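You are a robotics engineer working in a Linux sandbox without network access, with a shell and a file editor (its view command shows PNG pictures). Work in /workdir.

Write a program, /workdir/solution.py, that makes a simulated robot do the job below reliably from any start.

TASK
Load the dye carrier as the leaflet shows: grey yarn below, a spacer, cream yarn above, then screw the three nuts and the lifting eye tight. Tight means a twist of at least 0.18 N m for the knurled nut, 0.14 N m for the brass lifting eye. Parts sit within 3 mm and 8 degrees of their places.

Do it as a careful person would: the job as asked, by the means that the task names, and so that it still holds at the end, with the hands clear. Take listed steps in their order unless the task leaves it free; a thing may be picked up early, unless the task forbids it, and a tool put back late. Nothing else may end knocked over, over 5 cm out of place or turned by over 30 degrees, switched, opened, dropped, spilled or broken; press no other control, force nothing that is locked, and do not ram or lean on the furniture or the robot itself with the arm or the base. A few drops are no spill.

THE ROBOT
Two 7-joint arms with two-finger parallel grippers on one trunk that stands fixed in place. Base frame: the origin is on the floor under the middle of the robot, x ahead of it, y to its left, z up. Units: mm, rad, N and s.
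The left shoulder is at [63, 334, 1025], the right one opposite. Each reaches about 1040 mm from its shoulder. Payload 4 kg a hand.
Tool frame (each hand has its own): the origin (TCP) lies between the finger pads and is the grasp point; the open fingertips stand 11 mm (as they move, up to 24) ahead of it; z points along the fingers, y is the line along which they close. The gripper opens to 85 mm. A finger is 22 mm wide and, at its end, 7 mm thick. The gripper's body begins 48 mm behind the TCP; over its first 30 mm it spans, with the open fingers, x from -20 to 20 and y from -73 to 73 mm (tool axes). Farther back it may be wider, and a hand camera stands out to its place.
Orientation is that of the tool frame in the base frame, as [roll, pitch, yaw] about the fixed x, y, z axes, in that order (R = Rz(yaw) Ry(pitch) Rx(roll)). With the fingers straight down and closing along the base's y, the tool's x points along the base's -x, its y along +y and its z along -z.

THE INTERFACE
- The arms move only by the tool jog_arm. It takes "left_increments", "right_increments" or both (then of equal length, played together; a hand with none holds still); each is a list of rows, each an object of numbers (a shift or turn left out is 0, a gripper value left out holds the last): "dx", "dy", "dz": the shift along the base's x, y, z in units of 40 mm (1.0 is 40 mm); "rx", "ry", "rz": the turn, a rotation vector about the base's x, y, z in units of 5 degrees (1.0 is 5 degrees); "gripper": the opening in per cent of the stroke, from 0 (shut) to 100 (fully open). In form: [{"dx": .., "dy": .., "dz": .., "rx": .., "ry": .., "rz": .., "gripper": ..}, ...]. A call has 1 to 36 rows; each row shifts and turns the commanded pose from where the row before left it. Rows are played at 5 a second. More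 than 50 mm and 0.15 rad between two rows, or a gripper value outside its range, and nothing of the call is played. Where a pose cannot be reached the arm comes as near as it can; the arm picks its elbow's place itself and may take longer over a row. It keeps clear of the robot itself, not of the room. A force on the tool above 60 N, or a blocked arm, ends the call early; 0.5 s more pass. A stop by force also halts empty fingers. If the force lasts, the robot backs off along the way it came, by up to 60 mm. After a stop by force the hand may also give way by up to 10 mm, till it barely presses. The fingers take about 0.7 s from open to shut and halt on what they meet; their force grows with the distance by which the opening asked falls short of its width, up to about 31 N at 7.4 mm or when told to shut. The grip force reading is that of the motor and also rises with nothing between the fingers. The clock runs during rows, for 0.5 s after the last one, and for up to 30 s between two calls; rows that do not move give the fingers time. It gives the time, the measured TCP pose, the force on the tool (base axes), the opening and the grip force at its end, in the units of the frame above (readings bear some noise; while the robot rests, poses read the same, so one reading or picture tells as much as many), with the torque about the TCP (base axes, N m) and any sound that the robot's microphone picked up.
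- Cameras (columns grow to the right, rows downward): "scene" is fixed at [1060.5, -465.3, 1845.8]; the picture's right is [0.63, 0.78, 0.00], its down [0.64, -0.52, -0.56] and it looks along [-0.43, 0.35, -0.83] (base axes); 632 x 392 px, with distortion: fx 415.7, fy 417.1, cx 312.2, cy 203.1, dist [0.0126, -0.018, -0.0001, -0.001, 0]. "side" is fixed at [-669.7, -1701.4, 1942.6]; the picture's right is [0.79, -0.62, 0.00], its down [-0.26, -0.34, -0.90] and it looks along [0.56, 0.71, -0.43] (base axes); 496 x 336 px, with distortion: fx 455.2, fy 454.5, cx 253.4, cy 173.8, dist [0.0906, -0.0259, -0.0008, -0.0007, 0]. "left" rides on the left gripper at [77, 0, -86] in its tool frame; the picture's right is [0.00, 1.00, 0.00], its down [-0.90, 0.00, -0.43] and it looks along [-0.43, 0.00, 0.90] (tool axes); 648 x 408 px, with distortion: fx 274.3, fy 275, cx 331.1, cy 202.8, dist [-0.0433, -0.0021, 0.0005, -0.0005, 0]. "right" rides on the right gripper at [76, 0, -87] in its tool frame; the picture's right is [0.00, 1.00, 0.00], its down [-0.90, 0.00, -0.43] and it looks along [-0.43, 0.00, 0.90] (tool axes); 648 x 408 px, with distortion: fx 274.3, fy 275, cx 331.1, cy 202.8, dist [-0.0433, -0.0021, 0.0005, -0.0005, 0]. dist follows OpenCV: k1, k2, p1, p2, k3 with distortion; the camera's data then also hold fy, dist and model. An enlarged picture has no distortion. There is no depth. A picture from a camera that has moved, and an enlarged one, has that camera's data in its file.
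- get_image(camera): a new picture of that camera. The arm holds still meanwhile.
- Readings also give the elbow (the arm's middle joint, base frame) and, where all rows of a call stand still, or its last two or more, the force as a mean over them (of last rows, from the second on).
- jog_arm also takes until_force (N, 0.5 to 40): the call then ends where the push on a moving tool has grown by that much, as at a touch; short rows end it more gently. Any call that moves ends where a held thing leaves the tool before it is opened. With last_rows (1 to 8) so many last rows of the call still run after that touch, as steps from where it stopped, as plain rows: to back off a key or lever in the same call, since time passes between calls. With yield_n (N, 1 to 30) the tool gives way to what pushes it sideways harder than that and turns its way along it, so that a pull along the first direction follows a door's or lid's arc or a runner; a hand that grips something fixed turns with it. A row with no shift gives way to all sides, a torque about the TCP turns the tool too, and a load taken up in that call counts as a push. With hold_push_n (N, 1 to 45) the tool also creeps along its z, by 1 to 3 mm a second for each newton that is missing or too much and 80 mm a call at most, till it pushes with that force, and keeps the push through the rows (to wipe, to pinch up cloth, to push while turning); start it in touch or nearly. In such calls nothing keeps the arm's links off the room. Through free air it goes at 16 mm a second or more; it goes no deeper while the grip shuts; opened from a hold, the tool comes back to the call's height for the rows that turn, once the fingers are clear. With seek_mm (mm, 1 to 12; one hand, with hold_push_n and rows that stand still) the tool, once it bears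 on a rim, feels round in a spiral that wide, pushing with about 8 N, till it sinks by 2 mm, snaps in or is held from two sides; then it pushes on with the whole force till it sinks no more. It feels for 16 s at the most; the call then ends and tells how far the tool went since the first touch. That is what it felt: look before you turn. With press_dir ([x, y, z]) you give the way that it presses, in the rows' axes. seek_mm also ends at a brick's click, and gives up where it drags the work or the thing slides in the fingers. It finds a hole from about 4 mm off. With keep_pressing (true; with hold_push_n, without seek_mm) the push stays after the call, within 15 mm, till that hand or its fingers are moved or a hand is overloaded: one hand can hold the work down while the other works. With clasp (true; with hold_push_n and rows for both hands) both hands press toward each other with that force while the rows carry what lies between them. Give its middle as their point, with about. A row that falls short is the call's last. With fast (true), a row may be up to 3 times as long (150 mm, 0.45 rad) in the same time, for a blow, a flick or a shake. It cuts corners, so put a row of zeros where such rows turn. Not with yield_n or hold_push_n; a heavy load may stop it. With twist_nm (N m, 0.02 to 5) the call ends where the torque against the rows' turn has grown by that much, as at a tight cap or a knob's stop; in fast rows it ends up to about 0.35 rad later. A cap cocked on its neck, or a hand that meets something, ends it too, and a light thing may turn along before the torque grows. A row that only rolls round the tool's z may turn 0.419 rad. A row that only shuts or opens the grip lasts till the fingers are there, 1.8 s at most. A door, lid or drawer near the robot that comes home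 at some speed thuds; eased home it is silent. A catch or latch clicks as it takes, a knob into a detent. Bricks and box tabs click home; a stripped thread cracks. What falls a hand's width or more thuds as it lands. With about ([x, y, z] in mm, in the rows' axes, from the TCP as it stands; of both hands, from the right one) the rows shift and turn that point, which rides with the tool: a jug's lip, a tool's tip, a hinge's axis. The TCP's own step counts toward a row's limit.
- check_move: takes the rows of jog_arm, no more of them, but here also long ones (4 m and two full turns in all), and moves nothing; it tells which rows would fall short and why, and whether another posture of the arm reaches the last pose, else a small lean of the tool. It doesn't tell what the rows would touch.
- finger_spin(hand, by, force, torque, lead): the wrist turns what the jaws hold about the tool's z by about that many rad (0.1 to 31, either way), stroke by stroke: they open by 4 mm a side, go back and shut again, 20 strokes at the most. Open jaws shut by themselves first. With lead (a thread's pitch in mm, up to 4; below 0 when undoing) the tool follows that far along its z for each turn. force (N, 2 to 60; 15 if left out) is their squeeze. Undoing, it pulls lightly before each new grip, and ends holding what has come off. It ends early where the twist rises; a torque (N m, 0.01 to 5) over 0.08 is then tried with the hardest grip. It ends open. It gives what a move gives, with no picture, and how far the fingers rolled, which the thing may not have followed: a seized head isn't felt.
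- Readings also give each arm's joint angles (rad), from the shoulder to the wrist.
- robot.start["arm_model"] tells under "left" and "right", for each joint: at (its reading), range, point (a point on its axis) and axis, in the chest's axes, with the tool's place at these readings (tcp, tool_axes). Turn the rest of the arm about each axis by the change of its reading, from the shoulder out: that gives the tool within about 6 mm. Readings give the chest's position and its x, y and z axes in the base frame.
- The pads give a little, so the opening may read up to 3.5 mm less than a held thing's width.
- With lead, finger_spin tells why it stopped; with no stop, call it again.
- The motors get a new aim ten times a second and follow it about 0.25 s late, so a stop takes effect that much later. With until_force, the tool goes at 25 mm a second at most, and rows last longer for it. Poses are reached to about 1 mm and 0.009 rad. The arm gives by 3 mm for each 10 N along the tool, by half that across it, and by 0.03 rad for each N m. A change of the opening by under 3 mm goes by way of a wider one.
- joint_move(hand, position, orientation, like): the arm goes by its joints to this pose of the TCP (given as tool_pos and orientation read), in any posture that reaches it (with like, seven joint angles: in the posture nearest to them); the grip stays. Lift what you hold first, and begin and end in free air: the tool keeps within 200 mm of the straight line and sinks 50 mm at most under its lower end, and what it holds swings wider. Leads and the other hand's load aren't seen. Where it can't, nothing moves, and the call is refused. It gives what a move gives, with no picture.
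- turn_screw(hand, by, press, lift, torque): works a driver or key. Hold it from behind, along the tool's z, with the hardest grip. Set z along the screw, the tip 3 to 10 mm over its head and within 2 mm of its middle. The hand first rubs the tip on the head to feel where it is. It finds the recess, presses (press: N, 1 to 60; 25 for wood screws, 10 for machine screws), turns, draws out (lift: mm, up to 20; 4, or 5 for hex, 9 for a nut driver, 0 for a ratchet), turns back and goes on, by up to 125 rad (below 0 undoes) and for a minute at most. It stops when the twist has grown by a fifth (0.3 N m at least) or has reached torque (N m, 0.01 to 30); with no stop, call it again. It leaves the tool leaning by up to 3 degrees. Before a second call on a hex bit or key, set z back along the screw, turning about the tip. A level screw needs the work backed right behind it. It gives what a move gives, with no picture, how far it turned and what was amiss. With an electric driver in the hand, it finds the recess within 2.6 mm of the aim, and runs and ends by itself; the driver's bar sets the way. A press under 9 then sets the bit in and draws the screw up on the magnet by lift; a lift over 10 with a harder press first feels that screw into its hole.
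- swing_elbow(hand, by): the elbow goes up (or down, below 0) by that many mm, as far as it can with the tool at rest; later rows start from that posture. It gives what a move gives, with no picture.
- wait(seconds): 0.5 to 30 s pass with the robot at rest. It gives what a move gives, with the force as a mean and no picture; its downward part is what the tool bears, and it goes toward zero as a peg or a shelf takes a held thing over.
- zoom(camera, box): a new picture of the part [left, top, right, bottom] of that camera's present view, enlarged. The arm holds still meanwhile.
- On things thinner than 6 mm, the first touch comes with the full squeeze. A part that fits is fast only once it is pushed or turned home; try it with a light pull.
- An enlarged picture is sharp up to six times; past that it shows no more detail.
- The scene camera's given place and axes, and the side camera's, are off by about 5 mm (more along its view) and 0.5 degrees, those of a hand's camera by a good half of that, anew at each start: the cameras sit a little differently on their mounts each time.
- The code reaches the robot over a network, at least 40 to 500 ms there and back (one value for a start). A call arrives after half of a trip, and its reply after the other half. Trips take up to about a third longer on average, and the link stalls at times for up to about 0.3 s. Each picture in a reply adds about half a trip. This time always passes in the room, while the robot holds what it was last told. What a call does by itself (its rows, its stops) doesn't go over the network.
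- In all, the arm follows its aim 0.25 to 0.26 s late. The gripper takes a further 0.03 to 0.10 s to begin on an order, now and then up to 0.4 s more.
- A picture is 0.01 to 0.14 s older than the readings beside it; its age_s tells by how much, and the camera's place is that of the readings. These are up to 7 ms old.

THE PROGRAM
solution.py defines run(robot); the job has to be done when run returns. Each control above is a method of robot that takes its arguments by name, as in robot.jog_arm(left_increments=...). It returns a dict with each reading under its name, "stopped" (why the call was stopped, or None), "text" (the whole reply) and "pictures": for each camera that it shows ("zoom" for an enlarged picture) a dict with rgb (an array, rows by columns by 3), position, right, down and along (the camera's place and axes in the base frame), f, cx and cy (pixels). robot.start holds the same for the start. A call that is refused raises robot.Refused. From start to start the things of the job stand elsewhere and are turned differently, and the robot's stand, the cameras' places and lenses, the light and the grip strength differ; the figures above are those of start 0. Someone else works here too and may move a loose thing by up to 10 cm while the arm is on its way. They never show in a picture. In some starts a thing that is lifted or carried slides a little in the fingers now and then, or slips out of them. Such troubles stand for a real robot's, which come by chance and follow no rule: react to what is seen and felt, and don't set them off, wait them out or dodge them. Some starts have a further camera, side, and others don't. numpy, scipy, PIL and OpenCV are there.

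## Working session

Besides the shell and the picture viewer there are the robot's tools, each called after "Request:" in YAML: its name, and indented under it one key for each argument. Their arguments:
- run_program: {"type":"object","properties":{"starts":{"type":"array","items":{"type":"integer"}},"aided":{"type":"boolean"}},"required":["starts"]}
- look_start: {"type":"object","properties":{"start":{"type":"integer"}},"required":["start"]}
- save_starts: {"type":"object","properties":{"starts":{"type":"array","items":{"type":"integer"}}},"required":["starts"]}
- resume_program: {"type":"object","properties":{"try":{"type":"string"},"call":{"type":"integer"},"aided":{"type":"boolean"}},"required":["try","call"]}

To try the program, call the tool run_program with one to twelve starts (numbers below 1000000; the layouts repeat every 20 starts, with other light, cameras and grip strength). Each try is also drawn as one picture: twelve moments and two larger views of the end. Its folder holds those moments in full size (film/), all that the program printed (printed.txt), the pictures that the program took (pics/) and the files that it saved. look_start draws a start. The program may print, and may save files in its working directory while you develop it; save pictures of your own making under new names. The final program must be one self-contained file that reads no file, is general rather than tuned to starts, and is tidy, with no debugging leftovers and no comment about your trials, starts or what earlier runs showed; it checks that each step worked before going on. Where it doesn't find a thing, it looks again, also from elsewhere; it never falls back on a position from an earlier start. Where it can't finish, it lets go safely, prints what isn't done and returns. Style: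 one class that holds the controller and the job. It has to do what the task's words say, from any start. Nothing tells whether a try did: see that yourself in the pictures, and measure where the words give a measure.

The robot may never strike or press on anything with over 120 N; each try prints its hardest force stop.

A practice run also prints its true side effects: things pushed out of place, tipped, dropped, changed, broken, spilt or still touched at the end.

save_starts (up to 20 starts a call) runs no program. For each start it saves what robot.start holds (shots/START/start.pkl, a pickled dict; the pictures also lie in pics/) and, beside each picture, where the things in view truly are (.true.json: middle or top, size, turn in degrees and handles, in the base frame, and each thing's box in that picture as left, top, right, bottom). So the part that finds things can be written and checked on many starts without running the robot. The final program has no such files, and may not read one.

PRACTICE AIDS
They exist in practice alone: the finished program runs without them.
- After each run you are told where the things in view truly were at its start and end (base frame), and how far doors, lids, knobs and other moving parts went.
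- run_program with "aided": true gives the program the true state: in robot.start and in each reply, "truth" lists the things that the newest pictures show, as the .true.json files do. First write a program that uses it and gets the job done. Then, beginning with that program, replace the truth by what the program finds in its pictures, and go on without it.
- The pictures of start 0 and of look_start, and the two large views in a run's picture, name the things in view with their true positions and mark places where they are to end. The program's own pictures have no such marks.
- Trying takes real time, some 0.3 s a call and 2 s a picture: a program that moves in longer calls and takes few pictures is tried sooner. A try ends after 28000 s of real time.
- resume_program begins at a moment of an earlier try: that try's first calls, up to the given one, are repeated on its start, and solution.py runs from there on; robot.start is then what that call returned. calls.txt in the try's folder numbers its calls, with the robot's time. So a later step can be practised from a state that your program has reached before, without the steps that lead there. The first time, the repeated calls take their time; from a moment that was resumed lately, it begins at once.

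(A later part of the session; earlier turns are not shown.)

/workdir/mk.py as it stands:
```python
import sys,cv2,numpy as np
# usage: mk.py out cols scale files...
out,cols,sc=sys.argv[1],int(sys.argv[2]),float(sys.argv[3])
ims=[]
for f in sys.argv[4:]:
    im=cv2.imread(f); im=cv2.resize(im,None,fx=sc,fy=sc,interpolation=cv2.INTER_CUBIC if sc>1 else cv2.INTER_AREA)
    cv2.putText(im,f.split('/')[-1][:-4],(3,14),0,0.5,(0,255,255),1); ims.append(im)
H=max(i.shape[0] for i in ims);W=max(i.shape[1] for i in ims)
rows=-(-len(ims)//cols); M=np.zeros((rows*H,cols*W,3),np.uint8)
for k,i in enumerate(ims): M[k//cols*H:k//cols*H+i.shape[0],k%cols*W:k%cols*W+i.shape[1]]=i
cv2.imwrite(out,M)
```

```bash
cd /workdir; P=runs/003_start0/pics; ls $P | grep png | tr '\n' ' '; cut -c1-220 runs/003_start0/printed.txt | head -22; python3 mk.py pics/b.png 3 1 $P/00[1-9]*.png $P/0[1-9]*.png
```

```text
000_left.png 000_right.png 000_scene.png 000_side.png 005_right.png 006_zoom.png 007_zoom.png 008_zoom.png 010_right.png 011_zoom.png 013_right.png 014_zoom.png 017_zoom.png 020_zoom.png 036_right.png 039_zoom.png 2.6 left [299.9, 300.2, 1200.8] [-3.142, 0.0, 3.142] F [0.7, 0.1, 0.3] T [0.02, -0.02, -0.01] w 85.2 0.0 q [0.398, -0.166, 0.213, 1.508, 0.035, 1.796, 2.964] None []
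4.5 right [539.8, -171.5, 1060.4] [-3.14, 0.696, -2.793] F [0.0, -0.5, 0.0] T [0.01, -0.01, 0.07] w 85.2 0.0 q [-0.702, 0.204, -1.152, 1.962, 0.506, 0.433, 2.724] None []
6.9 right [541.1, -200.1, 989.8] [3.14, 0.962, -2.794] F [0.1, -0.1, -0.8] T [0.01, -0.01, 0.09] w 85.2 0.2 q [0.393, 0.202, 0.258, 2.405, 0.468, -0.463, 2.796] None []
[{'name': 'grey yarn package', 'centre': [788.0, 158.0, 874.0], 'size': [51.0, 51.0, 48.0], 'yaw': 81.0, 'tilt': 0, 'foot_top_z': [850.0, 898.0]}, {'name': 'cream yarn package', 'centre': [693.0, -18.0, 874.0], 'size': [
zoom [203, 91, 432, 319] 1.77 times; it has an f, cx and cy of its own
zoom [242, 231, 298, 287] 7.27 times; it has an f, cx and cy of its own
zoom [293, 276, 341, 324] 8.43 times; it has an f, cx and cy of its own
9.9 right [439.4, -137.1, 950.1] [-3.14, 0.875, -3.14] F [0.0, -0.5, -0.6] T [0.0, -0.04, 0.01] w 85.2 0.0 q [1.897, 0.49, 1.307, 2.475, -0.63, -0.183, 3.009] None []
zoom [284, 118, 377, 211] 4.40 times; it has an f, cx and cy of its own
11.3 right [445.9, -171.7, 948.0] [-3.133, 0.866, -3.138] F [-0.3, 0.3, -0.6] T [-0.01, 0.02, 0.02] w 85.2 0.0 q [1.759, 0.389, 1.23, 2.531, -0.567, -0.278, 3.054] None []
zoom [8, 133, 70, 195] 6.07 times; it has an f, cx and cy of its own
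15.8 right [532.8, -422.1, 919.2] [-3.14, 0.004, 3.142] F [0.1, 0.5, -0.3] T [0.0, 0.01, 0.01] w 85.2 0.0 q [-0.52, 0.585, -0.518, 1.569, 0.321, 1.07, 3.06] None []
zoom [291, 170, 374, 253] 4.95 times; it has an f, cx and cy of its own
17.7 right [532.9, -422.4, 960.3] [3.138, -0.002, 3.141] F [-0.4, 0.4, 0.1] T [0.01, 0.01, -0.02] w 85.2 0.1 q [-0.559, 0.555, -0.585, 1.491, 0.314, 1.194, 3.068] None []
19.3 right [633.5, -545.6, 959.3] [3.138, -0.003, 3.14] F [0.5, 0.5, -0.9] T [-0.01, 0.04, -0.02] w 85.2 0.0 q [-0.723, 1.03, -1.157, 0.892, 0.901, 1.63, 3.068] None []
zoom [274, 136, 391, 253] 3.50 times; it has an f, cx and cy of its own
21.4 right [560.1, -299.3, 960.5] [-3.131, 0.002, -3.14] F [-0.7, 0.2, -0.3] T [0.01, 0.02, -0.02] w 0.0 17.3 q [-0.536, 0.836, -1.22, 1.412, 0.791, 1.429, 2.463] None []
22.6 right [560.2, -299.1, 884.4] [3.138, -0.003, -3.14] F [0.0, 0.4, -0.6] T [0.0, -0.01, 0.02] w 0.0 17.4 q [-0.534, 0.923, -1.152, 1.527, 0.864, 1.267, 2.405] None []
25.9 right [558.9, -299.8, 873.8] [3.136, -0.002, -3.14] F [0.7, -0.1, 0.3] T [0.01, -0.03, 0.0] w 0.0 17.5 q [-0.534, 0.934, -1.14, 1.546, 0.876, 1.243, 2.395] stopped in row 13 (right hand): the force on the tool chang
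27.5 right [559.6, -299.8, 1040.5] [3.136, -0.002, -3.14] F [-0.3, -0.4, -0.4] T [0.06, -0.04, 0.04] w 0.0 17.7 q [-0.524, 0.759, -1.255, 1.234, 0.709, 1.606, 2.552] None []
29.4 right [635.3, -213.6, 1040.3] [3.14, 0.001, -3.141] F [0.0, 0.2, -0.4] T [0.02, -0.01, -0.02] w 0.0 17.8 q [-0.155, 0.897, -1.121, 0.833, 0.794, 1.738, 2.557] None []
34.2 right [636.2, -213.7, 1019.0] [3.14, 0.001, -3.141] F [-0.2, -0.9, 0.8] T [-0.01, 0.04, -0.01] w 0.0 17.5 q [-0.175, 0.909, -1.114, 0.892, 0.794, 1.684, 2.536] stopped in row 20 (right hand): the force on the tool c
```

View /workdir/pics/b.png

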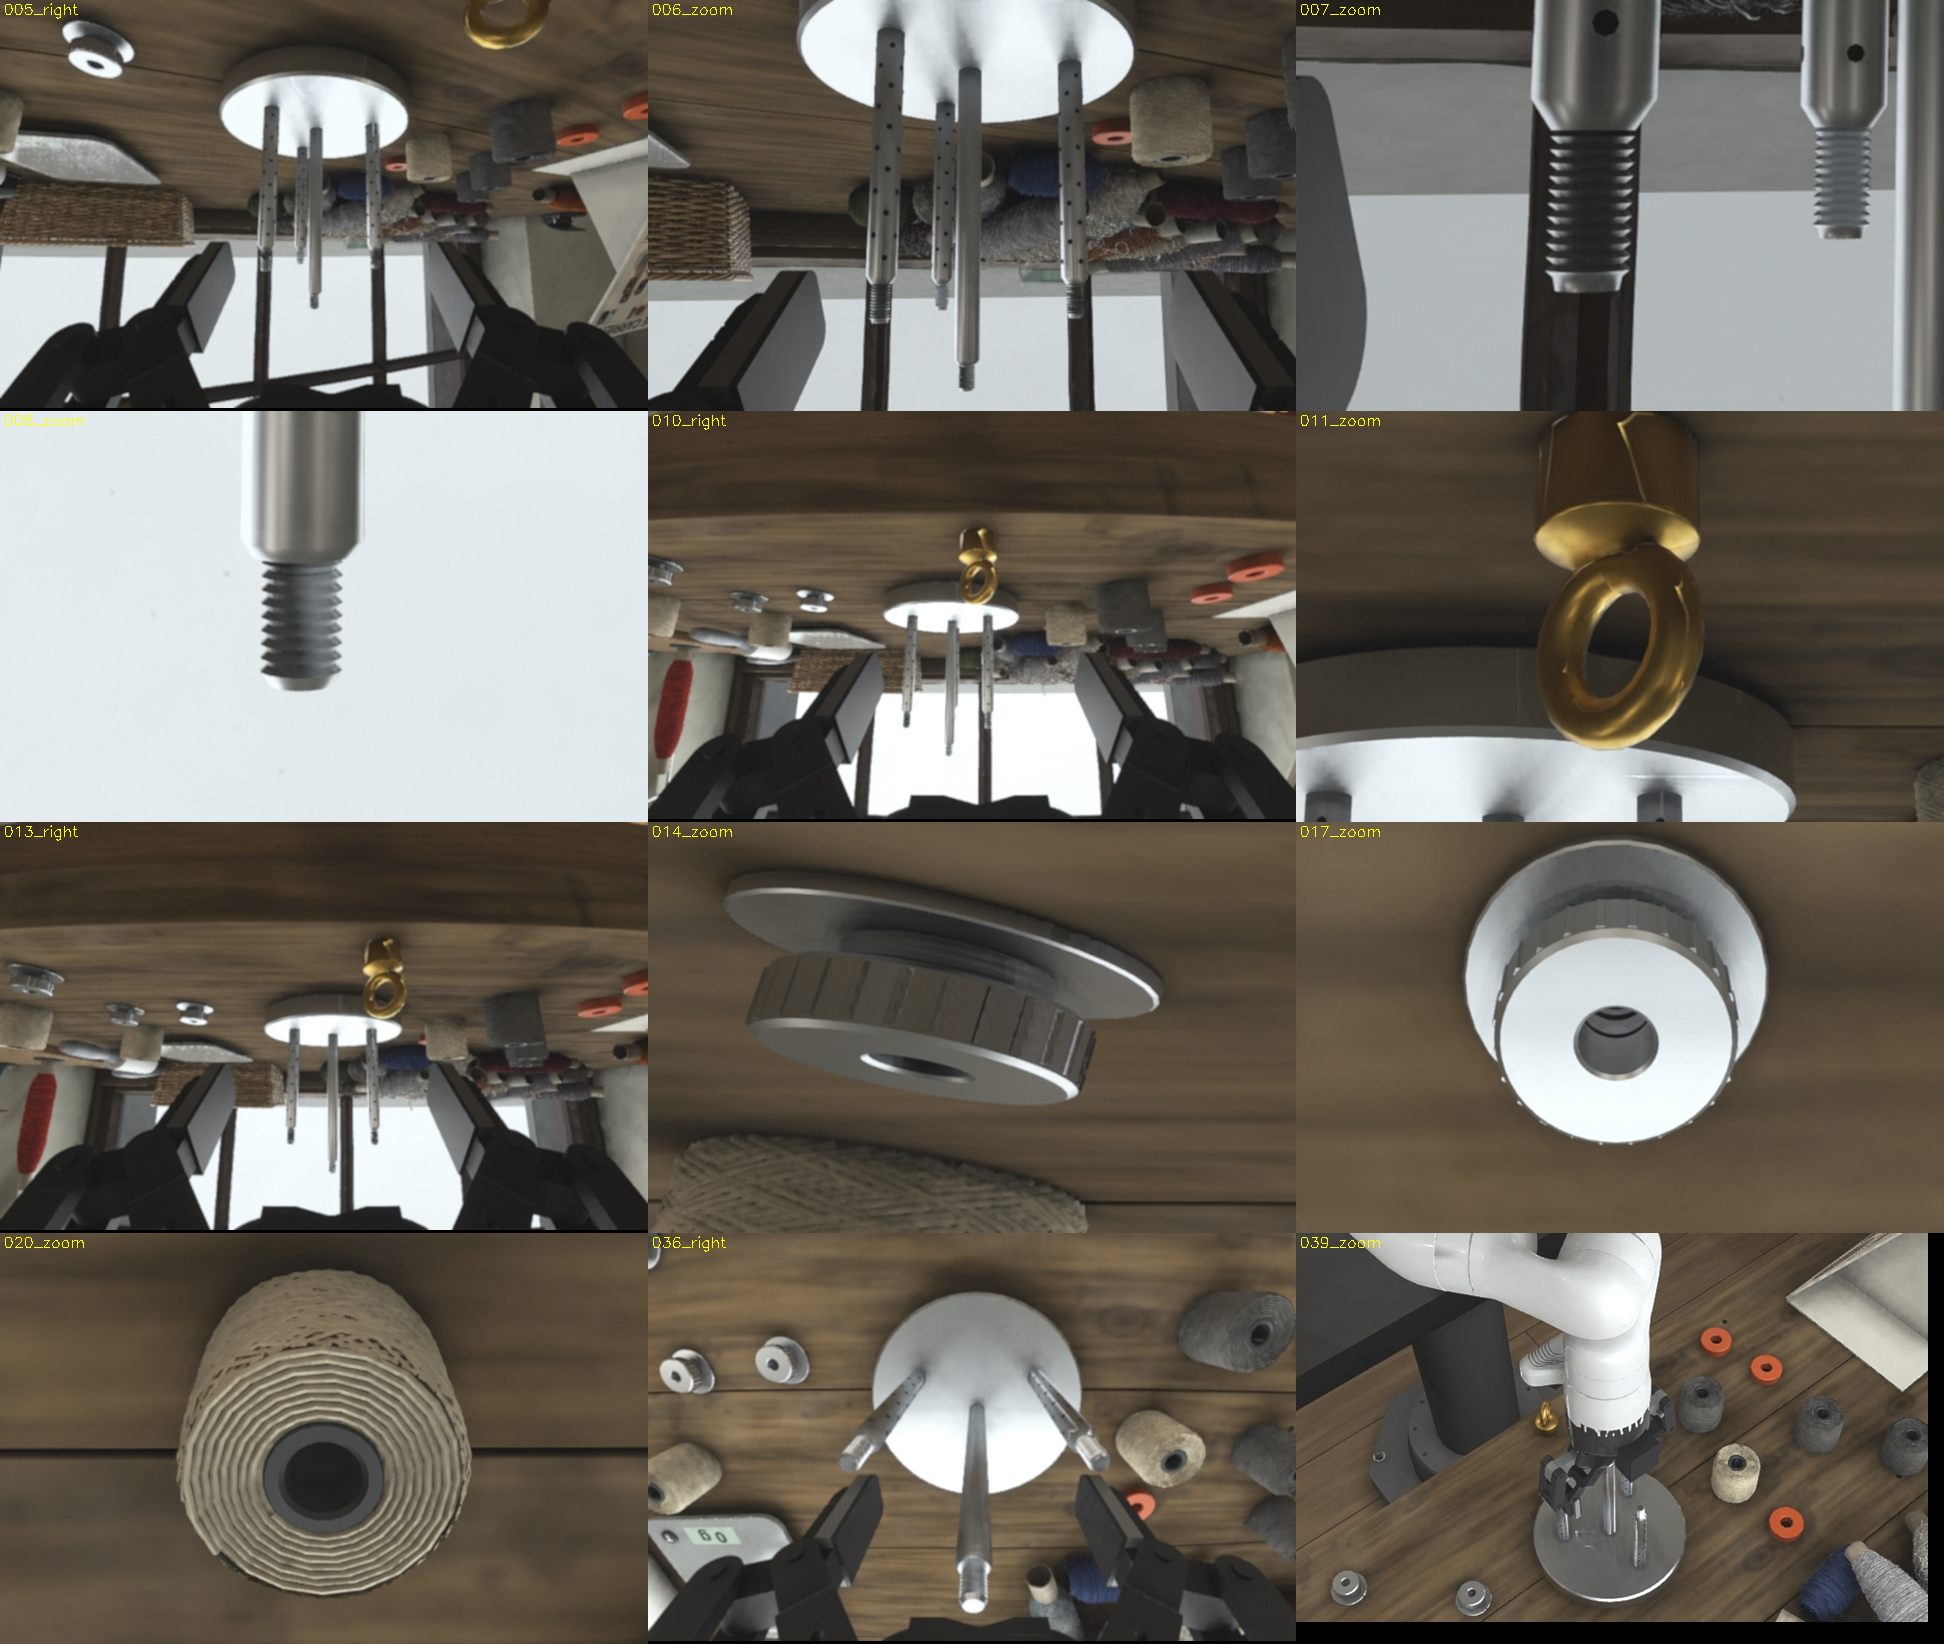

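```bash
cd /workdir; cat > base.py <<'E'
import numpy as np, cv2, time
from scipy.spatial.transform import Rotation as Rot
DOWN=np.diag([-1.,1.,-1.])
def Rz(a): return Rot.from_euler('z',a,degrees=True).as_matrix()
def Ry(a): return Rot.from_euler('y',a,degrees=True).as_matrix()
def Rx(a): return Rot.from_euler('x',a,degrees=True).as_matrix()
class B:
    def __init__(s,robot):
        s.r=robot; s.st=robot.start
        s.cmd={h:s.pose(h) for h in ('left','right')}
    def pose(s,h):
        return np.array(s.st[h+'_tool_pos'],float), Rot.from_euler('xyz',s.st[h+'_orientation']).as_matrix()
    def go(s,h,p=None,R=None,g=None,step=40,ang=0.13,still=0,d=None,**kw):
        p0,R0=s.cmd[h]
        if d is not None: p=p0+d
        p=p0 if p is None else np.array(p,float); R=R0 if R is None else R
        d=p-p0
        w=Rot.from_matrix(R@R0.T).as_rotvec()
        n=int(max(1,np.ceil(np.linalg.norm(d)/step),np.ceil(np.linalg.norm(w)/ang)))
        row=dict(zip(['dx','dy','dz','rx','ry','rz'],map(float,np.r_[d/n/40,np.degrees(w)/n/5])))
        if g is not None: row['gripper']=g/85*100
        if not d.any() and np.linalg.norm(w)<1e-9 and g is not None: row={'gripper':row['gripper']}
        rows=[row]*n+[{'dx':0.0}]*still
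        s.cmd[h]=(p,R)
        while rows:
            s.st=s.r.jog_arm(**{h+'_increments':rows[:36]},**kw); rows=rows[36:]
            if s.st['stopped']:
                s.cmd[h]=s.pose(h); break
        s.rep(h)
        return s.st
    def rep(s,h):
        st=s.st
        print(st['time_s'],h[0],st[h+'_tool_pos'],st[h+'_orientation'],'F',st[h+'_ft_force'],'T',st[h+'_torque'],'w',st[h+'_gripper_width'],st[h+'_grip_force'],'q',st[h+'_joint angles'],(st['stopped'] or '')[:110])
        for l in st['text'].split('\n'):
            if not l.startswith(('time_s','left_','right_','chest','left joints','right joints','stopped')): print('   >>',l)
    def cam(s,h):
        p,R=s.pose(h)
        pic=s.r.start['pictures'].get(h) if 'pictures' in s.r.start else None
        c=np.array([77,0,-86.]);A=np.array([[0,1,0],[-.9028,0,-.43],[-.43,0,.9028]]).T
        return p+R@c,R@A
    def zoomat(s,h,P,rad):
        c,A=s.cam(h)
        q=A.T@(np.array(P,float)-c); x=q[:2]/q[2]; r2=x@x; x=x*(1-.0433*r2)
        u=274.3*x[0]+331;v=275*x[1]+203; k=rad*274/q[2]
        box=[int(max(0,u-k)),int(max(0,v-k)),int(min(648,u+k)),int(min(408,v+k))]
        r=s.r.zoom(camera=h,box=box); return r
    def truth(s,name,r=None):
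        r=r or s.r.get_image(camera='scene')
        print('   truth',[(t['name'][:6],t['centre'],t['yaw'],t['tilt']) for t in r['truth'] if name in t['name']])
E
cat base.py > solution.py; cat >> solution.py <<'E'
def run(robot):
    b=B(robot); h='right'
    b.go('left',[300,400,1200],DOWN)
    R=Rz(60)@DOWN; S=np.array([635,-213.3])
    def job(P,zg,w,zbot,zrel,name):
        p=b.cmd[h][0]
        b.go(h,[p[0],p[1],max(p[2],1060)],R)
        b.go(h,[*(p[:2]+np.array(P))/2,1070],R,g=w+22)
        b.go(h,[*P,980],R)
        b.go(h,[*P,zg],R,still=2)
        b.go(h,g=0)
        b.go(h,[*P,1065],R)
        b.zoomat(h,b.pose(h)[0]-[0,0,15],35)
        b.go(h,[*S,1065],R)
        b.go(h,[*S,zg-850+999],R,still=2)
        robot.get_image(camera=h)
        b.go(h,[*S,zrel],step=3,until_force=5)
        if name=='nut': return
        b.go(h,g=w+10)
        b.go(h,[*S,1065],R)
        b.truth(name)
    job([599,13],905,51,0,951,'grey')
    job([531,98],874,38,0,951,'spacer')
    job([633,-545],900,51,0,979,'cream')
    job([625,-326],882,30,0,1005,'nut')
    b.truth('nut')
    robot.get_image(camera=h)
    b.zoomat(h,b.pose(h)[0]-[0,0,15],35)
    robot.zoom(camera='scene',box=[250,180,340,270])
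E
```

```text
(no output)
```

Request:
run_program:
  starts: [0]
  aided: true

```text
start 0: the program ran to its end; ended at 89 s after 58 calls; force stops 1, the hardest at 87 N; side effects: dye carrier is still touched; picture: runs/004_start0/film.png
truly, at the start (base frame, mm): grey yarn package middle [788.0, 158.0, 874.0], turned 81.0 degrees; cream yarn package middle [693.0, -18.0, 874.0], turned -165.0 degrees; orange spacer middle [769.0, -10.0, 856.0], turned -63.0 degrees; grey yarn package middle [599.0, 13.0, 874.0], turned -96.0 degrees; cream yarn package middle [725.0, -452.0, 874.0], turned 163.0 degrees; orange spacer middle [601.0, 117.0, 856.0], turned -59.0 degrees; grey yarn package middle [705.0, 100.0, 874.0], turned -82.0 degrees; cream yarn package middle [633.0, -545.0, 874.0], turned -52.0 degrees; orange spacer middle [531.0, 98.0, 856.0], turned -135.0 degrees; knurled nut middle [625.0, -326.0, 859.0], turned -55.0 degrees; knurled nut middle [632.0, -413.0, 859.0], turned -120.0 degrees; knurled nut middle [533.0, -422.0, 859.0], turned -38.0 degrees; brass lifting eye middle [500.0, -138.0, 875.0], turned -46.0 degrees; dye carrier middle [660.0, -170.0, 939.0], turned -90.0 degrees
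truly, at the end (base frame, mm): grey yarn package middle [788.0, 158.0, 874.0], turned 81.0 degrees; cream yarn package middle [693.0, -18.0, 874.0], turned -165.0 degrees; orange spacer middle [769.0, -10.0, 856.0], turned -63.0 degrees; grey yarn package middle [617.0, -6.0, 874.0], turned -110.0 degrees; cream yarn package middle [725.0, -452.0, 874.0], turned 163.0 degrees; orange spacer middle [601.0, 117.0, 856.0], turned -59.0 degrees; grey yarn package middle [705.0, 100.0, 874.0], turned -82.0 degrees; cream yarn package middle [633.0, -545.0, 874.0], turned -52.0 degrees; orange spacer middle [526.0, 48.0, 856.0], turned -131.0 degrees; knurled nut middle [625.0, -326.0, 859.0], turned -55.0 degrees; knurled nut middle [632.0, -413.0, 859.0], turned -120.0 degrees; knurled nut middle [533.0, -422.0, 859.0], turned -38.0 degrees; brass lifting eye middle [500.0, -138.0, 875.0], turned -46.0 degrees; dye carrier middle [660.0, -166.0, 939.0], turned -95.0 degrees; navy yarn ball middle [856.0, -24.0, 873.0], turned -173.0 degrees; denim heather yarn cop middle [955.0, -65.0, 875.0], turned -70.0 degrees
truly, parts that move: yarn scale tare button slides from 0 (shut) to 2 (open) mm: -0 at the start, -0 to -0 on the way, -0 at the end
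.712, 1.459, 1.918, 3.058] 
   truth [('cream ', [693.0, -18.0, 874.0], -165.0, 0), ('cream ', [725.0, -452.0, 874.0], 163.0, 0), ('cream ', [633.0, -545.0, 874.0], -52.0, 0)]
75.5 r [574.8, 46.8, 977.8] [-3.142, 0.011, -2.138] F [-0.2, -0.5, 0.7] T [0.0, 0.02, 0.02] w 61.4 0.1 q [0.332, 1.241, -1.763, 0.709, 1.492, 1.932, 3.058] 
76.5 r [568.9, -9.2, 983.3] [3.142, 0.014, -2.138] F [-0.2, -0.4, -0.3] T [-0.01, -0.02, 0.02] w 52.5 0.0 q [0.152, 1.182, -1.679, 0.927, 1.314, 1.869, 3.005] 
77.8 r [564.0, -65.6, 894.2] [3.142, 0.012, -2.138] F [0.5, -0.2, -0.1] T [-0.03, -0.02, -0.02] w 52.5 0.1 q [-0.045, 1.307, -1.679, 1.251, 1.353, 1.74, 2.906] 
79.1 r [564.3, -65.2, 868.8] [-3.136, 0.014, -2.137] F [-1.6, -1.8, 5.0] T [-0.03, 0.03, 0.01] w 54.4 0.2 q [-0.052, 1.34, -1.655, 1.288, 1.379, 1.702, 2.889] stopped in row 4 (right hand): the force on the tool passed its limit at 87 N (the readings are from after the
   >> stops so far: 1, the hardest at 87 N
80.9 r [562.0, -61.2, 874.2] [-3.136, 0.026, -2.133] F [-6.3, 2.3, 13.9] T [-0.04, 0.26, -0.09] w 0.0 25.2 q [-0.052, 1.332, -1.66, 1.295, 1.375, 1.696, 2.883] 
   >> stops so far: 1, the hardest at 87 N
82.0 r [571.5, -91.8, 881.5] [-3.131, 0.011, -2.143] F [0.1, -2.4, 1.6] T [0.24, 0.02, 0.0] w 0.0 24.9 q [-0.103, 1.314, -1.656, 1.293, 1.356, 1.712, 2.923] stopped in row 3 (right hand): the held thing left the tool; the commanded pose is now the measured one
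   >> stops so far: 1, the hardest at 87 N
84.2 r [594.6, -136.9, 951.3] [3.14, 0.007, -2.124] F [-0.5, 0.2, -0.1] T [0.01, 0.0, 0.02] w 0.0 25.3 q [-0.094, 1.386, -2.025, 1.154, 1.578, 2.053, 3.06] 
   >> right hand out of reach, approached as far as the arm can: row 3 (row 3: joint 6, 7 at its end (1 is at the shoulder); short by 26.0 mm and 0.017 rad)
   >> stops so far: 1, the hardest at 87 N
85.4 r [595.0, -136.7, 917.7] [3.142, 0.007, -2.124] F [0.2, -0.2, -0.7] T [-0.02, 0.01, -0.02] w 0.0 25.0 q [-0.134, 1.393, -1.913, 1.211, 1.518, 1.943, 3.042] 
   >> stops so far: 1, the hardest at 87 N
88.1 r [594.3, -137.6, 897.9] [-3.141, 0.005, -2.124] F [-1.3, 0.1, 0.3] T [0.0, -0.01, -0.02] w 0.0 25.4 q [-0.176, 1.319, -1.712, 1.243, 1.374, 1.777, 3.053] stopped in row 9 (right hand): the force on the tool changed by as much as was asked; the commanded pose now l
   >> stops so far: 1, the hardest at 87 N
   truth [('knurle', [625.0, -326.0, 859.0], -55.0, 0), ('knurle', [632.0, -413.0, 859.0], -120.0, 0), ('knurle', [533.0, -422.0, 859.0], -38.0, 0)]
```

```bash
cd /workdir; cut -c1-260 runs/004_start0/printed.txt | head -24
```

```text
2.6 l [299.0, 400.3, 1200.7] [-3.138, 0.0, -3.141] F [0.3, -0.8, -0.1] T [0.03, 0.01, 0.02] w 85.2 0.1 q [0.96, -0.3, 0.84, 1.508, 0.227, 1.831, 3.06] 
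5.1 r [424.7, -177.0, 1111.1] [3.138, 0.005, -2.094] F [-0.1, -0.1, 1.6] T [-0.03, 0.0, -0.01] w 85.2 0.1 q [-0.445, 0.71, -1.717, 1.405, 0.719, 1.785, 3.061] 
7.2 r [512.6, -82.4, 1071.0] [-3.14, 0.0, -2.098] F [-0.5, 0.1, 0.5] T [-0.06, 0.0, 0.01] w 73.1 0.1 q [-0.044, 0.902, -1.546, 1.087, 0.955, 1.845, 3.061] 
8.8 r [570.5, -16.6, 1008.5] [-3.142, -0.002, -2.098] F [-0.9, -1.0, -0.2] T [-0.01, 0.0, 0.04] w 73.1 0.1 q [0.201, 1.239, -1.925, 0.852, 1.539, 2.053, 3.067] 
   >> right hand out of reach, approached as far as the arm can: row 3 (row 3: joint 6, 7 at its end (1 is at the shoulder); short by 10.0 mm and 0.0 rad)
11.0 r [570.3, -17.3, 933.5] [-3.14, 0.0, -2.098] F [-0.6, -0.6, 0.7] T [0.0, -0.02, 0.03] w 73.1 0.0 q [0.113, 1.278, -1.719, 1.031, 1.389, 1.845, 2.995] 
12.4 r [570.3, -17.4, 933.3] [-3.138, 0.005, -2.098] F [-0.1, -0.1, 0.4] T [0.0, -0.02, -0.02] w 0.0 25.7 q [0.108, 1.278, -1.721, 1.042, 1.389, 1.838, 2.99] 
13.9 r [567.8, -17.1, 1021.9] [-3.14, 0.009, -2.103] F [0.3, 0.3, 0.2] T [0.0, 0.02, 0.01] w 0.0 25.0 q [0.197, 1.211, -1.915, 0.845, 1.513, 2.051, 3.061] 
   >> right hand out of reach, approached as far as the arm can: row 3 (row 3: joint 6, 7 at its end (1 is at the shoulder); short by 30.0 mm and 0.0 rad)
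15.1 r [575.8, -74.1, 1021.1] [-3.136, 0.012, -2.105] F [0.5, -0.1, 0.3] T [0.03, -0.01, -0.03] w 0.0 24.9 q [0.051, 1.211, -1.927, 0.969, 1.459, 2.046, 3.067] 
   >> right hand out of reach, approached as far as the arm can: row 2 (row 2: joint 6, 7 at its end (1 is at the shoulder); short by 19.0 mm and 0.0 rad)
16.3 r [574.9, -74.3, 1009.9] [-3.136, 0.011, -2.105] F [0.9, -0.6, -0.1] T [0.05, 0.0, -0.01] w 0.0 24.6 q [0.042, 1.229, -1.918, 1.0, 1.456, 2.03, 3.051] 
24.1 r [574.8, -73.5, 909.1] [-3.136, 0.011, -2.105] F [0.5, -0.2, -0.6] T [0.0, -0.02, -0.02] w 0.0 24.7 q [-0.049, 1.271, -1.656, 1.203, 1.325, 1.745, 2.99] 
25.5 r [574.8, -73.6, 908.9] [-3.137, 0.01, -2.112] F [0.0, -0.5, 0.7] T [0.0, -0.01, 0.02] w 61.1 0.1 q [-0.049, 1.269, -1.653, 1.203, 1.323, 1.744, 2.983] 
26.9 r [574.1, -73.9, 1023.8] [-3.138, 0.012, -2.112] F [0.0, 0.1, -0.1] T [-0.03, 0.02, -0.01] w 61.1 0.0 q [0.052, 1.208, -1.927, 0.967, 1.454, 2.047, 3.058] 
   truth [('grey y', [788.0, 158.0, 874.0], 81.0, 0), ('grey y', [599.0, 13.0, 874.0], -96.0, 0), ('grey y', [705.0, 100.0, 874.0], -82.0, 0)]
27.9 r [574.0, -73.4, 1023.3] [-3.137, 0.01, -2.112] F [-1.2, 1.1, 0.2] T [-0.02, -0.02, 0.02] w 61.1 0.1 q [0.054, 1.208, -1.925, 0.967, 1.456, 2.047, 3.058] 
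29.6 r [523.0, 82.0, 1028.6] [-3.137, 0.009, -2.112] F [-0.3, -0.1, 0.5] T [-0.03, -0.01, -0.01] w 61.1 0.0 q [0.426, 1.094, -1.548, 0.67, 1.251, 1.918, 3.025] 
32.0 r [468.7, 236.5, 937.2] [-3.135, 0.016, -2.112] F [0.3, -0.4, 0.1] T [-0.01, 0.01, 0.0] w 61.1 0.1 q [0.855, 1.3, -1.789, 0.258, 1.721, 1.871, 3.053] 
34.2 r [472.3, 235.8, 837.8] [-3.128, 0.02, -2.112] F [2.2, -1.3, 8.4] T [-0.21, -0.22, -0.04] w 67.5 3.7 q [0.73, 1.464, -1.792, 0.564, 1.719, 1.763, 2.885] 
39.8 r [475.0, 234.0, 844.7] [-3.119, 0.014, -2.11] F [2.9, -4.7, 19.0] T [-0.41, -0.23, 0.14] w 40.2 12.9 q [0.742, 1.45, -1.784, 0.529, 1.719, 1.775, 2.908] 
40.9 r [469.0, 238.2, 868.8] [-3.131, 0.009, -2.107] F [0.5, 0.8, 1.8] T [-0.12, -0.06, 0.0] w 33.7 12.7 q [0.768, 1.4, -1.73, 0.468, 1.648, 1.787, 2.937] stopped in row 3 (right hand): the held thing left the tool; the commanded pose is now the measured one
   >> right hand out of reach, approached as far as the arm can: row 3 (row 3: joint 7 at its end (1 is at the shoulder); short by 9.0 mm and 0.0 rad)
43.8 r [579.8, -67.7, 998.0] [3.14, -0.002, -2.107] F [0.7, -0.5, 0.4] T [-0.02, -0.01, 0.01] w 33.7 13.1 q [0.072, 1.265, -1.951, 0.97, 1.513, 2.051, 3.063] 
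```

```bash
cd /workdir; cat > base.py <<'E'
import numpy as np, cv2, time
from scipy.spatial.transform import Rotation as Rot
def Rz(a): return Rot.from_euler('z',a,degrees=True).as_matrix()
def Ry(a): return Rot.from_euler('y',a,degrees=True).as_matrix()
def Rx(a): return Rot.from_euler('x',a,degrees=True).as_matrix()
def att(g,t=0): return Rz(g)@Ry(-t)@Rx(180)
class Fail(Exception): pass
class B:
    def __init__(s,robot):
        s.r=robot; s.st=robot.start
        s.cmd={h:s.pose(h) for h in ('left','right')}
    def pose(s,h):
        return np.array(s.st[h+'_tool_pos'],float), Rot.from_euler('xyz',s.st[h+'_orientation']).as_matrix()
    def go(s,h,p=None,R=None,g=None,step=40,ang=0.13,still=0,d=None,quiet=False,**kw):
        p0,R0=s.cmd[h]
        if d is not None: p=p0+d
        p=p0 if p is None else np.array(p,float); R=R0 if R is None else R
        d=p-p0
        w=Rot.from_matrix(R@R0.T).as_rotvec()
        n=int(max(1,np.ceil(np.linalg.norm(d)/step),np.ceil(np.linalg.norm(w)/ang)))
        row=dict(zip(['dx','dy','dz','rx','ry','rz'],map(float,np.r_[d/n/40,np.degrees(w)/n/5])))
        if g is not None: row['gripper']=g/85*100
        if not d.any() and np.linalg.norm(w)<1e-9 and g is not None: row={'gripper':row['gripper']}
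        rows=[row]*n+[{'dx':0.0}]*still
        s.cmd[h]=(p,R)
        while rows:
            s.st=s.r.jog_arm(**{h+'_increments':rows[:36]},**kw); rows=rows[36:]
            if 'out of reach' in s.st['text']:
                s.rep(h); raise Fail('short')
            if s.st['stopped']:
                s.cmd[h]=s.pose(h); break
        if not quiet: s.rep(h)
        return s.st
    def rep(s,h):
        st=s.st
        print(st['time_s'],h[0],st[h+'_tool_pos'],st[h+'_orientation'],'F',st[h+'_ft_force'],'T',st[h+'_torque'],'w',st[h+'_gripper_width'],st[h+'_grip_force'],'q',np.round(st[h+'_joint angles'],1).tolist(),(st['stopped'] or '')[:110])
        for l in st['text'].split('\n'):
            if not l.startswith(('time_s','left_','right_','chest','left joints','right joints','stopped')): print('   >>',l)
    def cam(s,h):
        p,R=s.pose(h)
        c=np.array([77,0,-86.]);A=np.array([[0,1,0],[-.9028,0,-.43],[-.43,0,.9028]]).T
        return p+R@c,R@A
    def zoomat(s,h,P,rad):
        c,A=s.cam(h)
        q=A.T@(np.array(P,float)-c); x=q[:2]/q[2]; r2=x@x; x=x*(1-.0433*r2)
        u=274.3*x[0]+331;v=275*x[1]+203; k=rad*274/q[2]
        box=[int(max(0,u-k)),int(max(0,v-k)),int(min(648,u+k)),int(min(408,v+k))]
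        r=s.r.zoom(camera=h,box=box); return r
    def truth(s,name,r=None):
        r=r or s.r.get_image(camera='scene')
        print('   truth',[(t['name'][:6],t['centre'],t['yaw'],t['tilt']) for t in r['truth'] if name in t['name']])
E
cat base.py > solution.py; cat >> solution.py <<'E'
def run(robot):
    b=B(robot); h='right'
    b.go('left',[400,200,1200],att(-90),quiet=True)
    b.go(h,[424,-177,1110],att(90),quiet=True)
    # gripper portraits: left camera looks at the right gripper
    b.go('left',[450,40,1120],att(-90,75),quiet=True)
    b.go(h,[450,-230,1100],att(0),g=85,quiet=True)
    b.zoomat('left',[450,-230,1190],130); b.rep(h)
    b.go(h,[450,-230,1100],att(90),g=85,quiet=True)
    b.zoomat('left',[450,-230,1190],130); b.rep(h)
    b.go(h,g=30,quiet=True)
    b.zoomat('left',[450,-230,1150],90); b.rep(h)
    b.go(h,[450,-230,1100],att(0),quiet=True)
    b.go('left',[400,200,1200],att(-90),quiet=True)
    R=att(-100); S=np.array([635,-213.3])
    def job(P,zg,w,Rp,zrel,name):
        b.go(h,[*P,1000],Rp,g=w+22,quiet=True)
        b.go(h,[*P,zg],Rp,still=2)
        b.go(h,g=0)
        b.go(h,[*P,1000],Rp,quiet=True)
        b.go(h,[520,P[1],1060],Rp,quiet=True)
        b.zoomat(h,b.pose(h)[0]-[0,0,15],35)
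        b.go(h,[*S,1065],R,quiet=True)
        b.go(h,[*S,zg-850+999],R,still=2)
        b.go(h,[*S,zrel],step=3,until_force=5)
        if name=='nut': return
        b.go(h,g=w+10)
        b.go(h,[*S,1065],R,quiet=True)
        b.go(h,[520,-200,1060],quiet=True)
        b.truth(name)
    job([599,13],905,51,att(0),951,'grey')
    job([531,98],874,38,att(0),951,'spacer')
    job([633,-545],900,51,att(-60),979,'cream')
    job([625,-326],882,30,att(-100),1005,'nut')
    b.truth('nut')
    robot.get_image(camera=h)
    b.zoomat(h,b.pose(h)[0]-[0,0,15],35)
    robot.zoom(camera='scene',box=[250,180,340,270])
E
```

```text
(no output)
```

Request:
run_program:
  starts: [0]
  aided: true

```text
start 0: the program ran to its end; ended at 108 s after 63 calls; force stops 0; side effects: dye nut0 is still touched; picture: runs/005_start0/film.png
truly, at the start (base frame, mm): grey yarn package middle [788.0, 158.0, 874.0], turned 81.0 degrees; cream yarn package middle [693.0, -18.0, 874.0], turned -165.0 degrees; orange spacer middle [769.0, -10.0, 856.0], turned -63.0 degrees; grey yarn package middle [599.0, 13.0, 874.0], turned -96.0 degrees; cream yarn package middle [725.0, -452.0, 874.0], turned 163.0 degrees; orange spacer middle [601.0, 117.0, 856.0], turned -59.0 degrees; grey yarn package middle [705.0, 100.0, 874.0], turned -82.0 degrees; cream yarn package middle [633.0, -545.0, 874.0], turned -52.0 degrees; orange spacer middle [531.0, 98.0, 856.0], turned -135.0 degrees; knurled nut middle [625.0, -326.0, 859.0], turned -55.0 degrees; knurled nut middle [632.0, -413.0, 859.0], turned -120.0 degrees; knurled nut middle [533.0, -422.0, 859.0], turned -38.0 degrees; brass lifting eye middle [500.0, -138.0, 875.0], turned -46.0 degrees; dye carrier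 middle [660.0, -170.0, 939.0], turned -90.0 degrees
truly, at the end (base frame, mm): grey yarn package middle [788.0, 158.0, 874.0], turned 81.0 degrees; cream yarn package middle [693.0, -18.0, 874.0], turned -165.0 degrees; orange spacer middle [769.0, -10.0, 856.0], turned -63.0 degrees; grey yarn package middle [635.0, -214.0, 898.0], turned 163.0 degrees; cream yarn package middle [725.0, -452.0, 874.0], turned 163.0 degrees; orange spacer middle [601.0, 117.0, 856.0], turned -59.0 degrees; grey yarn package middle [705.0, 100.0, 874.0], turned -82.0 degrees; cream yarn package middle [636.0, -213.0, 958.0], turned -92.0 degrees; orange spacer middle [636.0, -213.0, 928.0], turned 125.0 degrees; knurled nut middle [635.0, -213.0, 998.0], turned -55.0 degrees; knurled nut middle [632.0, -413.0, 859.0], turned -120.0 degrees; knurled nut middle [533.0, -422.0, 859.0], turned -38.0 degrees; brass lifting eye middle [500.0, -138.0, 875.0], turned -46.0 degrees; dye carrier middle [660.0, -170.0, 939.0], turned -90.0 degrees; navy yarn ball middle [856.0, -24.0, 873.0], turned -173.0 degrees; yarn scale tare button middle [808.0, -511.0, 869.0], slid to -0.0 (shut 0.0, open 2.0)
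truly, parts that move: yarn scale tare button slides from 0 (shut) to 2 (open) mm: -0 at the start, -0 to -0 on the way, -0 at the end
[0.0, -0.02, -0.02] w 36.9 30.9 q [0.6, 1.0, -0.3, 0.9, 0.3, 1.3, -0.9] 
62.5 r [634.9, -213.9, 1024.8] [-3.14, -0.004, -1.745] F [0.2, 0.5, -0.7] T [-0.03, 0.0, -0.03] w 36.9 30.7 q [0.2, 0.7, -0.0, 0.9, 0.0, 1.5, -2.0] 
67.9 r [635.2, -213.3, 952.8] [-3.14, 0.0, -1.744] F [0.9, 3.3, 0.7] T [0.09, 0.01, 0.01] w 36.9 30.3 q [0.2, 0.7, -0.0, 1.1, 0.0, 1.3, -2.0] 
68.9 r [635.1, -214.8, 952.8] [3.142, 0.0, -1.744] F [0.3, 0.4, 0.0] T [-0.03, 0.01, 0.02] w 48.1 0.1 q [0.2, 0.7, -0.0, 1.1, 0.0, 1.3, -2.0] 
   truth [('orange', [769.0, -10.0, 856.0], -63.0, 0), ('orange', [601.0, 117.0, 856.0], -59.0, 0), ('orange', [636.0, -213.0, 928.0], 125.0, 0)]
77.6 r [633.1, -546.2, 902.3] [3.14, 0.003, -1.047] F [-0.5, 1.0, 0.0] T [0.0, 0.03, 0.0] w 72.7 0.1 q [-0.4, 0.8, -0.1, 1.0, 0.1, 1.3, -0.7] 
79.3 r [633.2, -546.1, 902.6] [-3.141, 0.003, -1.047] F [0.0, 0.6, 2.0] T [-0.03, 0.05, -0.02] w 50.2 30.7 q [-0.4, 0.8, -0.1, 1.0, 0.1, 1.3, -0.7] 
85.9 r [635.6, -213.6, 1051.3] [-3.14, -0.002, -1.742] F [-0.3, -0.4, -0.6] T [0.03, 0.03, -0.01] w 50.2 30.4 q [0.2, 0.7, -0.0, 0.8, 0.0, 1.6, -1.9] 
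91.5 r [635.3, -213.7, 986.6] [-3.14, -0.002, -1.742] F [-0.4, -0.2, 0.4] T [0.01, 0.02, 0.0] w 50.2 30.5 q [0.2, 0.7, -0.0, 1.0, 0.0, 1.4, -2.0] stopped in row 24 (right hand): the force on the tool changed by as much as was asked; the commanded pose now 
92.5 r [635.9, -212.8, 986.6] [-3.14, -0.002, -1.742] F [-0.3, -0.1, 0.0] T [0.02, -0.04, -0.04] w 61.3 0.0 q [0.2, 0.7, -0.0, 1.0, 0.0, 1.4, -2.0] 
   truth [('cream ', [693.0, -18.0, 874.0], -165.0, 0), ('cream ', [725.0, -452.0, 874.0], 163.0, 0), ('cream ', [635.0, -213.0, 958.0], -92.0, 0)]
98.8 r [625.5, -325.4, 881.7] [3.138, 0.003, -1.751] F [0.0, -0.5, 0.1] T [0.02, -0.03, 0.0] w 52.2 0.0 q [0.0, 0.7, 0.0, 1.3, -0.0, 1.1, -1.7] 
100.1 r [625.6, -325.5, 882.0] [3.138, 0.003, -1.751] F [-0.3, 0.6, 0.6] T [-0.01, 0.0, 0.0] w 28.1 30.4 q [0.0, 0.7, 0.0, 1.3, -0.0, 1.1, -1.7] 
105.9 r [635.8, -213.4, 1030.5] [3.138, 0.003, -1.751] F [-0.2, -0.3, -1.4] T [0.0, -0.03, 0.04] w 28.1 31.0 q [0.2, 0.7, 0.0, 0.9, -0.0, 1.6, -1.9] 
107.6 r [635.2, -213.1, 1021.4] [3.138, 0.003, -1.751] F [0.0, -0.3, 0.4] T [0.02, 0.09, -0.02] w 28.1 30.8 q [0.2, 0.7, -0.0, 0.9, 0.0, 1.5, -2.0] stopped in row 6 (right hand): the force on the tool changed by as much as was asked; the commanded pose now l
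   truth [('knurle', [635.0, -213.0, 998.0], -55.0, 0), ('knurle', [632.0, -413.0, 859.0], -120.0, 0), ('knurle', [533.0, -422.0, 859.0], -38.0, 0)]
```

```bash
cd /workdir; P=runs/005_start0/pics; cut -c1-200 runs/005_start0/printed.txt | head -12; ls $P | grep png | tr '\n' ' '; python3 mk.py pics/b.png 3 1 $P/0*zoom.png $(ls $P/*right.png | tail -1); tail -5 runs/005_start0/calls.txt
```

```text
12.5 r [450.3, -230.9, 1099.0] [-3.138, 0.0, 0.002] F [0.0, -0.8, 0.0] T [0.0, -0.03, 0.0] w 85.2 0.1 q [-0.0, 0.2, -0.3, 1.4, 0.1, 1.5, -0.3] 
15.8 r [450.3, -230.9, 1098.7] [3.138, -0.002, 1.573] F [-0.1, 0.5, -0.2] T [-0.02, 0.0, -0.02] w 85.2 0.1 q [-0.2, 0.3, -0.6, 1.4, 0.1, 1.5, 1.2] 
17.4 r [450.4, -230.8, 1098.8] [3.138, -0.002, 1.571] F [-0.5, -1.1, 1.2] T [-0.02, -0.04, -0.01] w 30.1 0.1 q [-0.2, 0.3, -0.6, 1.4, 0.1, 1.5, 1.2] 
27.6 r [598.7, 12.1, 903.9] [3.142, 0.004, 0.002] F [-0.5, -0.6, 0.2] T [-0.01, -0.03, -0.01] w 73.7 0.0 q [0.4, 0.9, -0.3, 0.9, 0.2, 1.4, -0.7] 
29.3 r [599.1, 12.8, 903.9] [3.142, 0.004, 0.002] F [-0.3, 0.7, 0.5] T [-0.01, 0.0, -0.02] w 50.7 30.9 q [0.4, 0.9, -0.3, 0.9, 0.2, 1.4, -0.7] 
36.5 r [635.1, -215.3, 1053.6] [-3.14, 0.002, -1.74] F [-1.1, -0.7, -0.7] T [0.0, 0.03, -0.01] w 50.7 30.3 q [0.2, 0.7, 0.1, 0.8, -0.0, 1.6, -1.9] 
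44.1 r [635.2, -214.2, 952.0] [3.142, 0.0, -1.749] F [-0.2, 0.1, -1.2] T [-0.02, -0.03, 0.03] w 50.7 30.7 q [0.2, 0.7, 0.1, 1.1, -0.0, 1.3, -1.9] 
45.1 r [635.0, -214.2, 952.4] [3.142, 0.0, -1.749] F [-0.2, 0.4, 0.0] T [0.0, -0.02, 0.03] w 61.6 0.1 q [0.2, 0.7, 0.1, 1.1, -0.0, 1.3, -1.9] 
   truth [('grey y', [788.0, 158.0, 874.0], 81.0, 0), ('grey y', [635.0, -214.0, 898.0], 163.0, 0), ('grey y', [705.0, 100.0, 874.0], -82.0, 0)]
53.1 r [530.7, 97.6, 874.4] [3.142, 0.004, -0.002] F [0.9, 0.2, 0.3] T [-0.02, 0.02, -0.02] w 60.9 0.0 q [0.6, 1.0, -0.3, 0.9, 0.3, 1.3, -0.9] 
54.8 r [530.8, 97.4, 875.6] [3.142, 0.004, -0.002] F [0.5, 0.1, 0.2] T [0.0, -0.02, -0.02] w 36.9 30.9 q [0.6, 1.0, -0.3, 0.9, 0.3, 1.3, -0.9] 
62.5 r [634.9, -213.9, 1024.8] [-3.14, -0.004, -1.745] F [0.2, 0.5, -0.7] T [-0.03, 0.0, -0.03] w 36.9 30.7 q [0.2, 0.7, -0.0, 0.9, 0.0, 1.5, -2.0] 
000_left.png 000_right.png 000_scene.png 000_side.png 007_zoom.png 009_zoom.png 011_zoom.png 022_zoom.png 031_scene.png 038_zoom.png 047_scene.png 054_zoom.png 063_scene.png 070_zoom.png 075_scene.png 076_right.png 077_zoom.png 078_zoom.png 59 107.6 s jog_arm
60 107.8 s get_image
61 107.9 s get_image
62 108.1 s zoom
63 108.3 s zoom
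```

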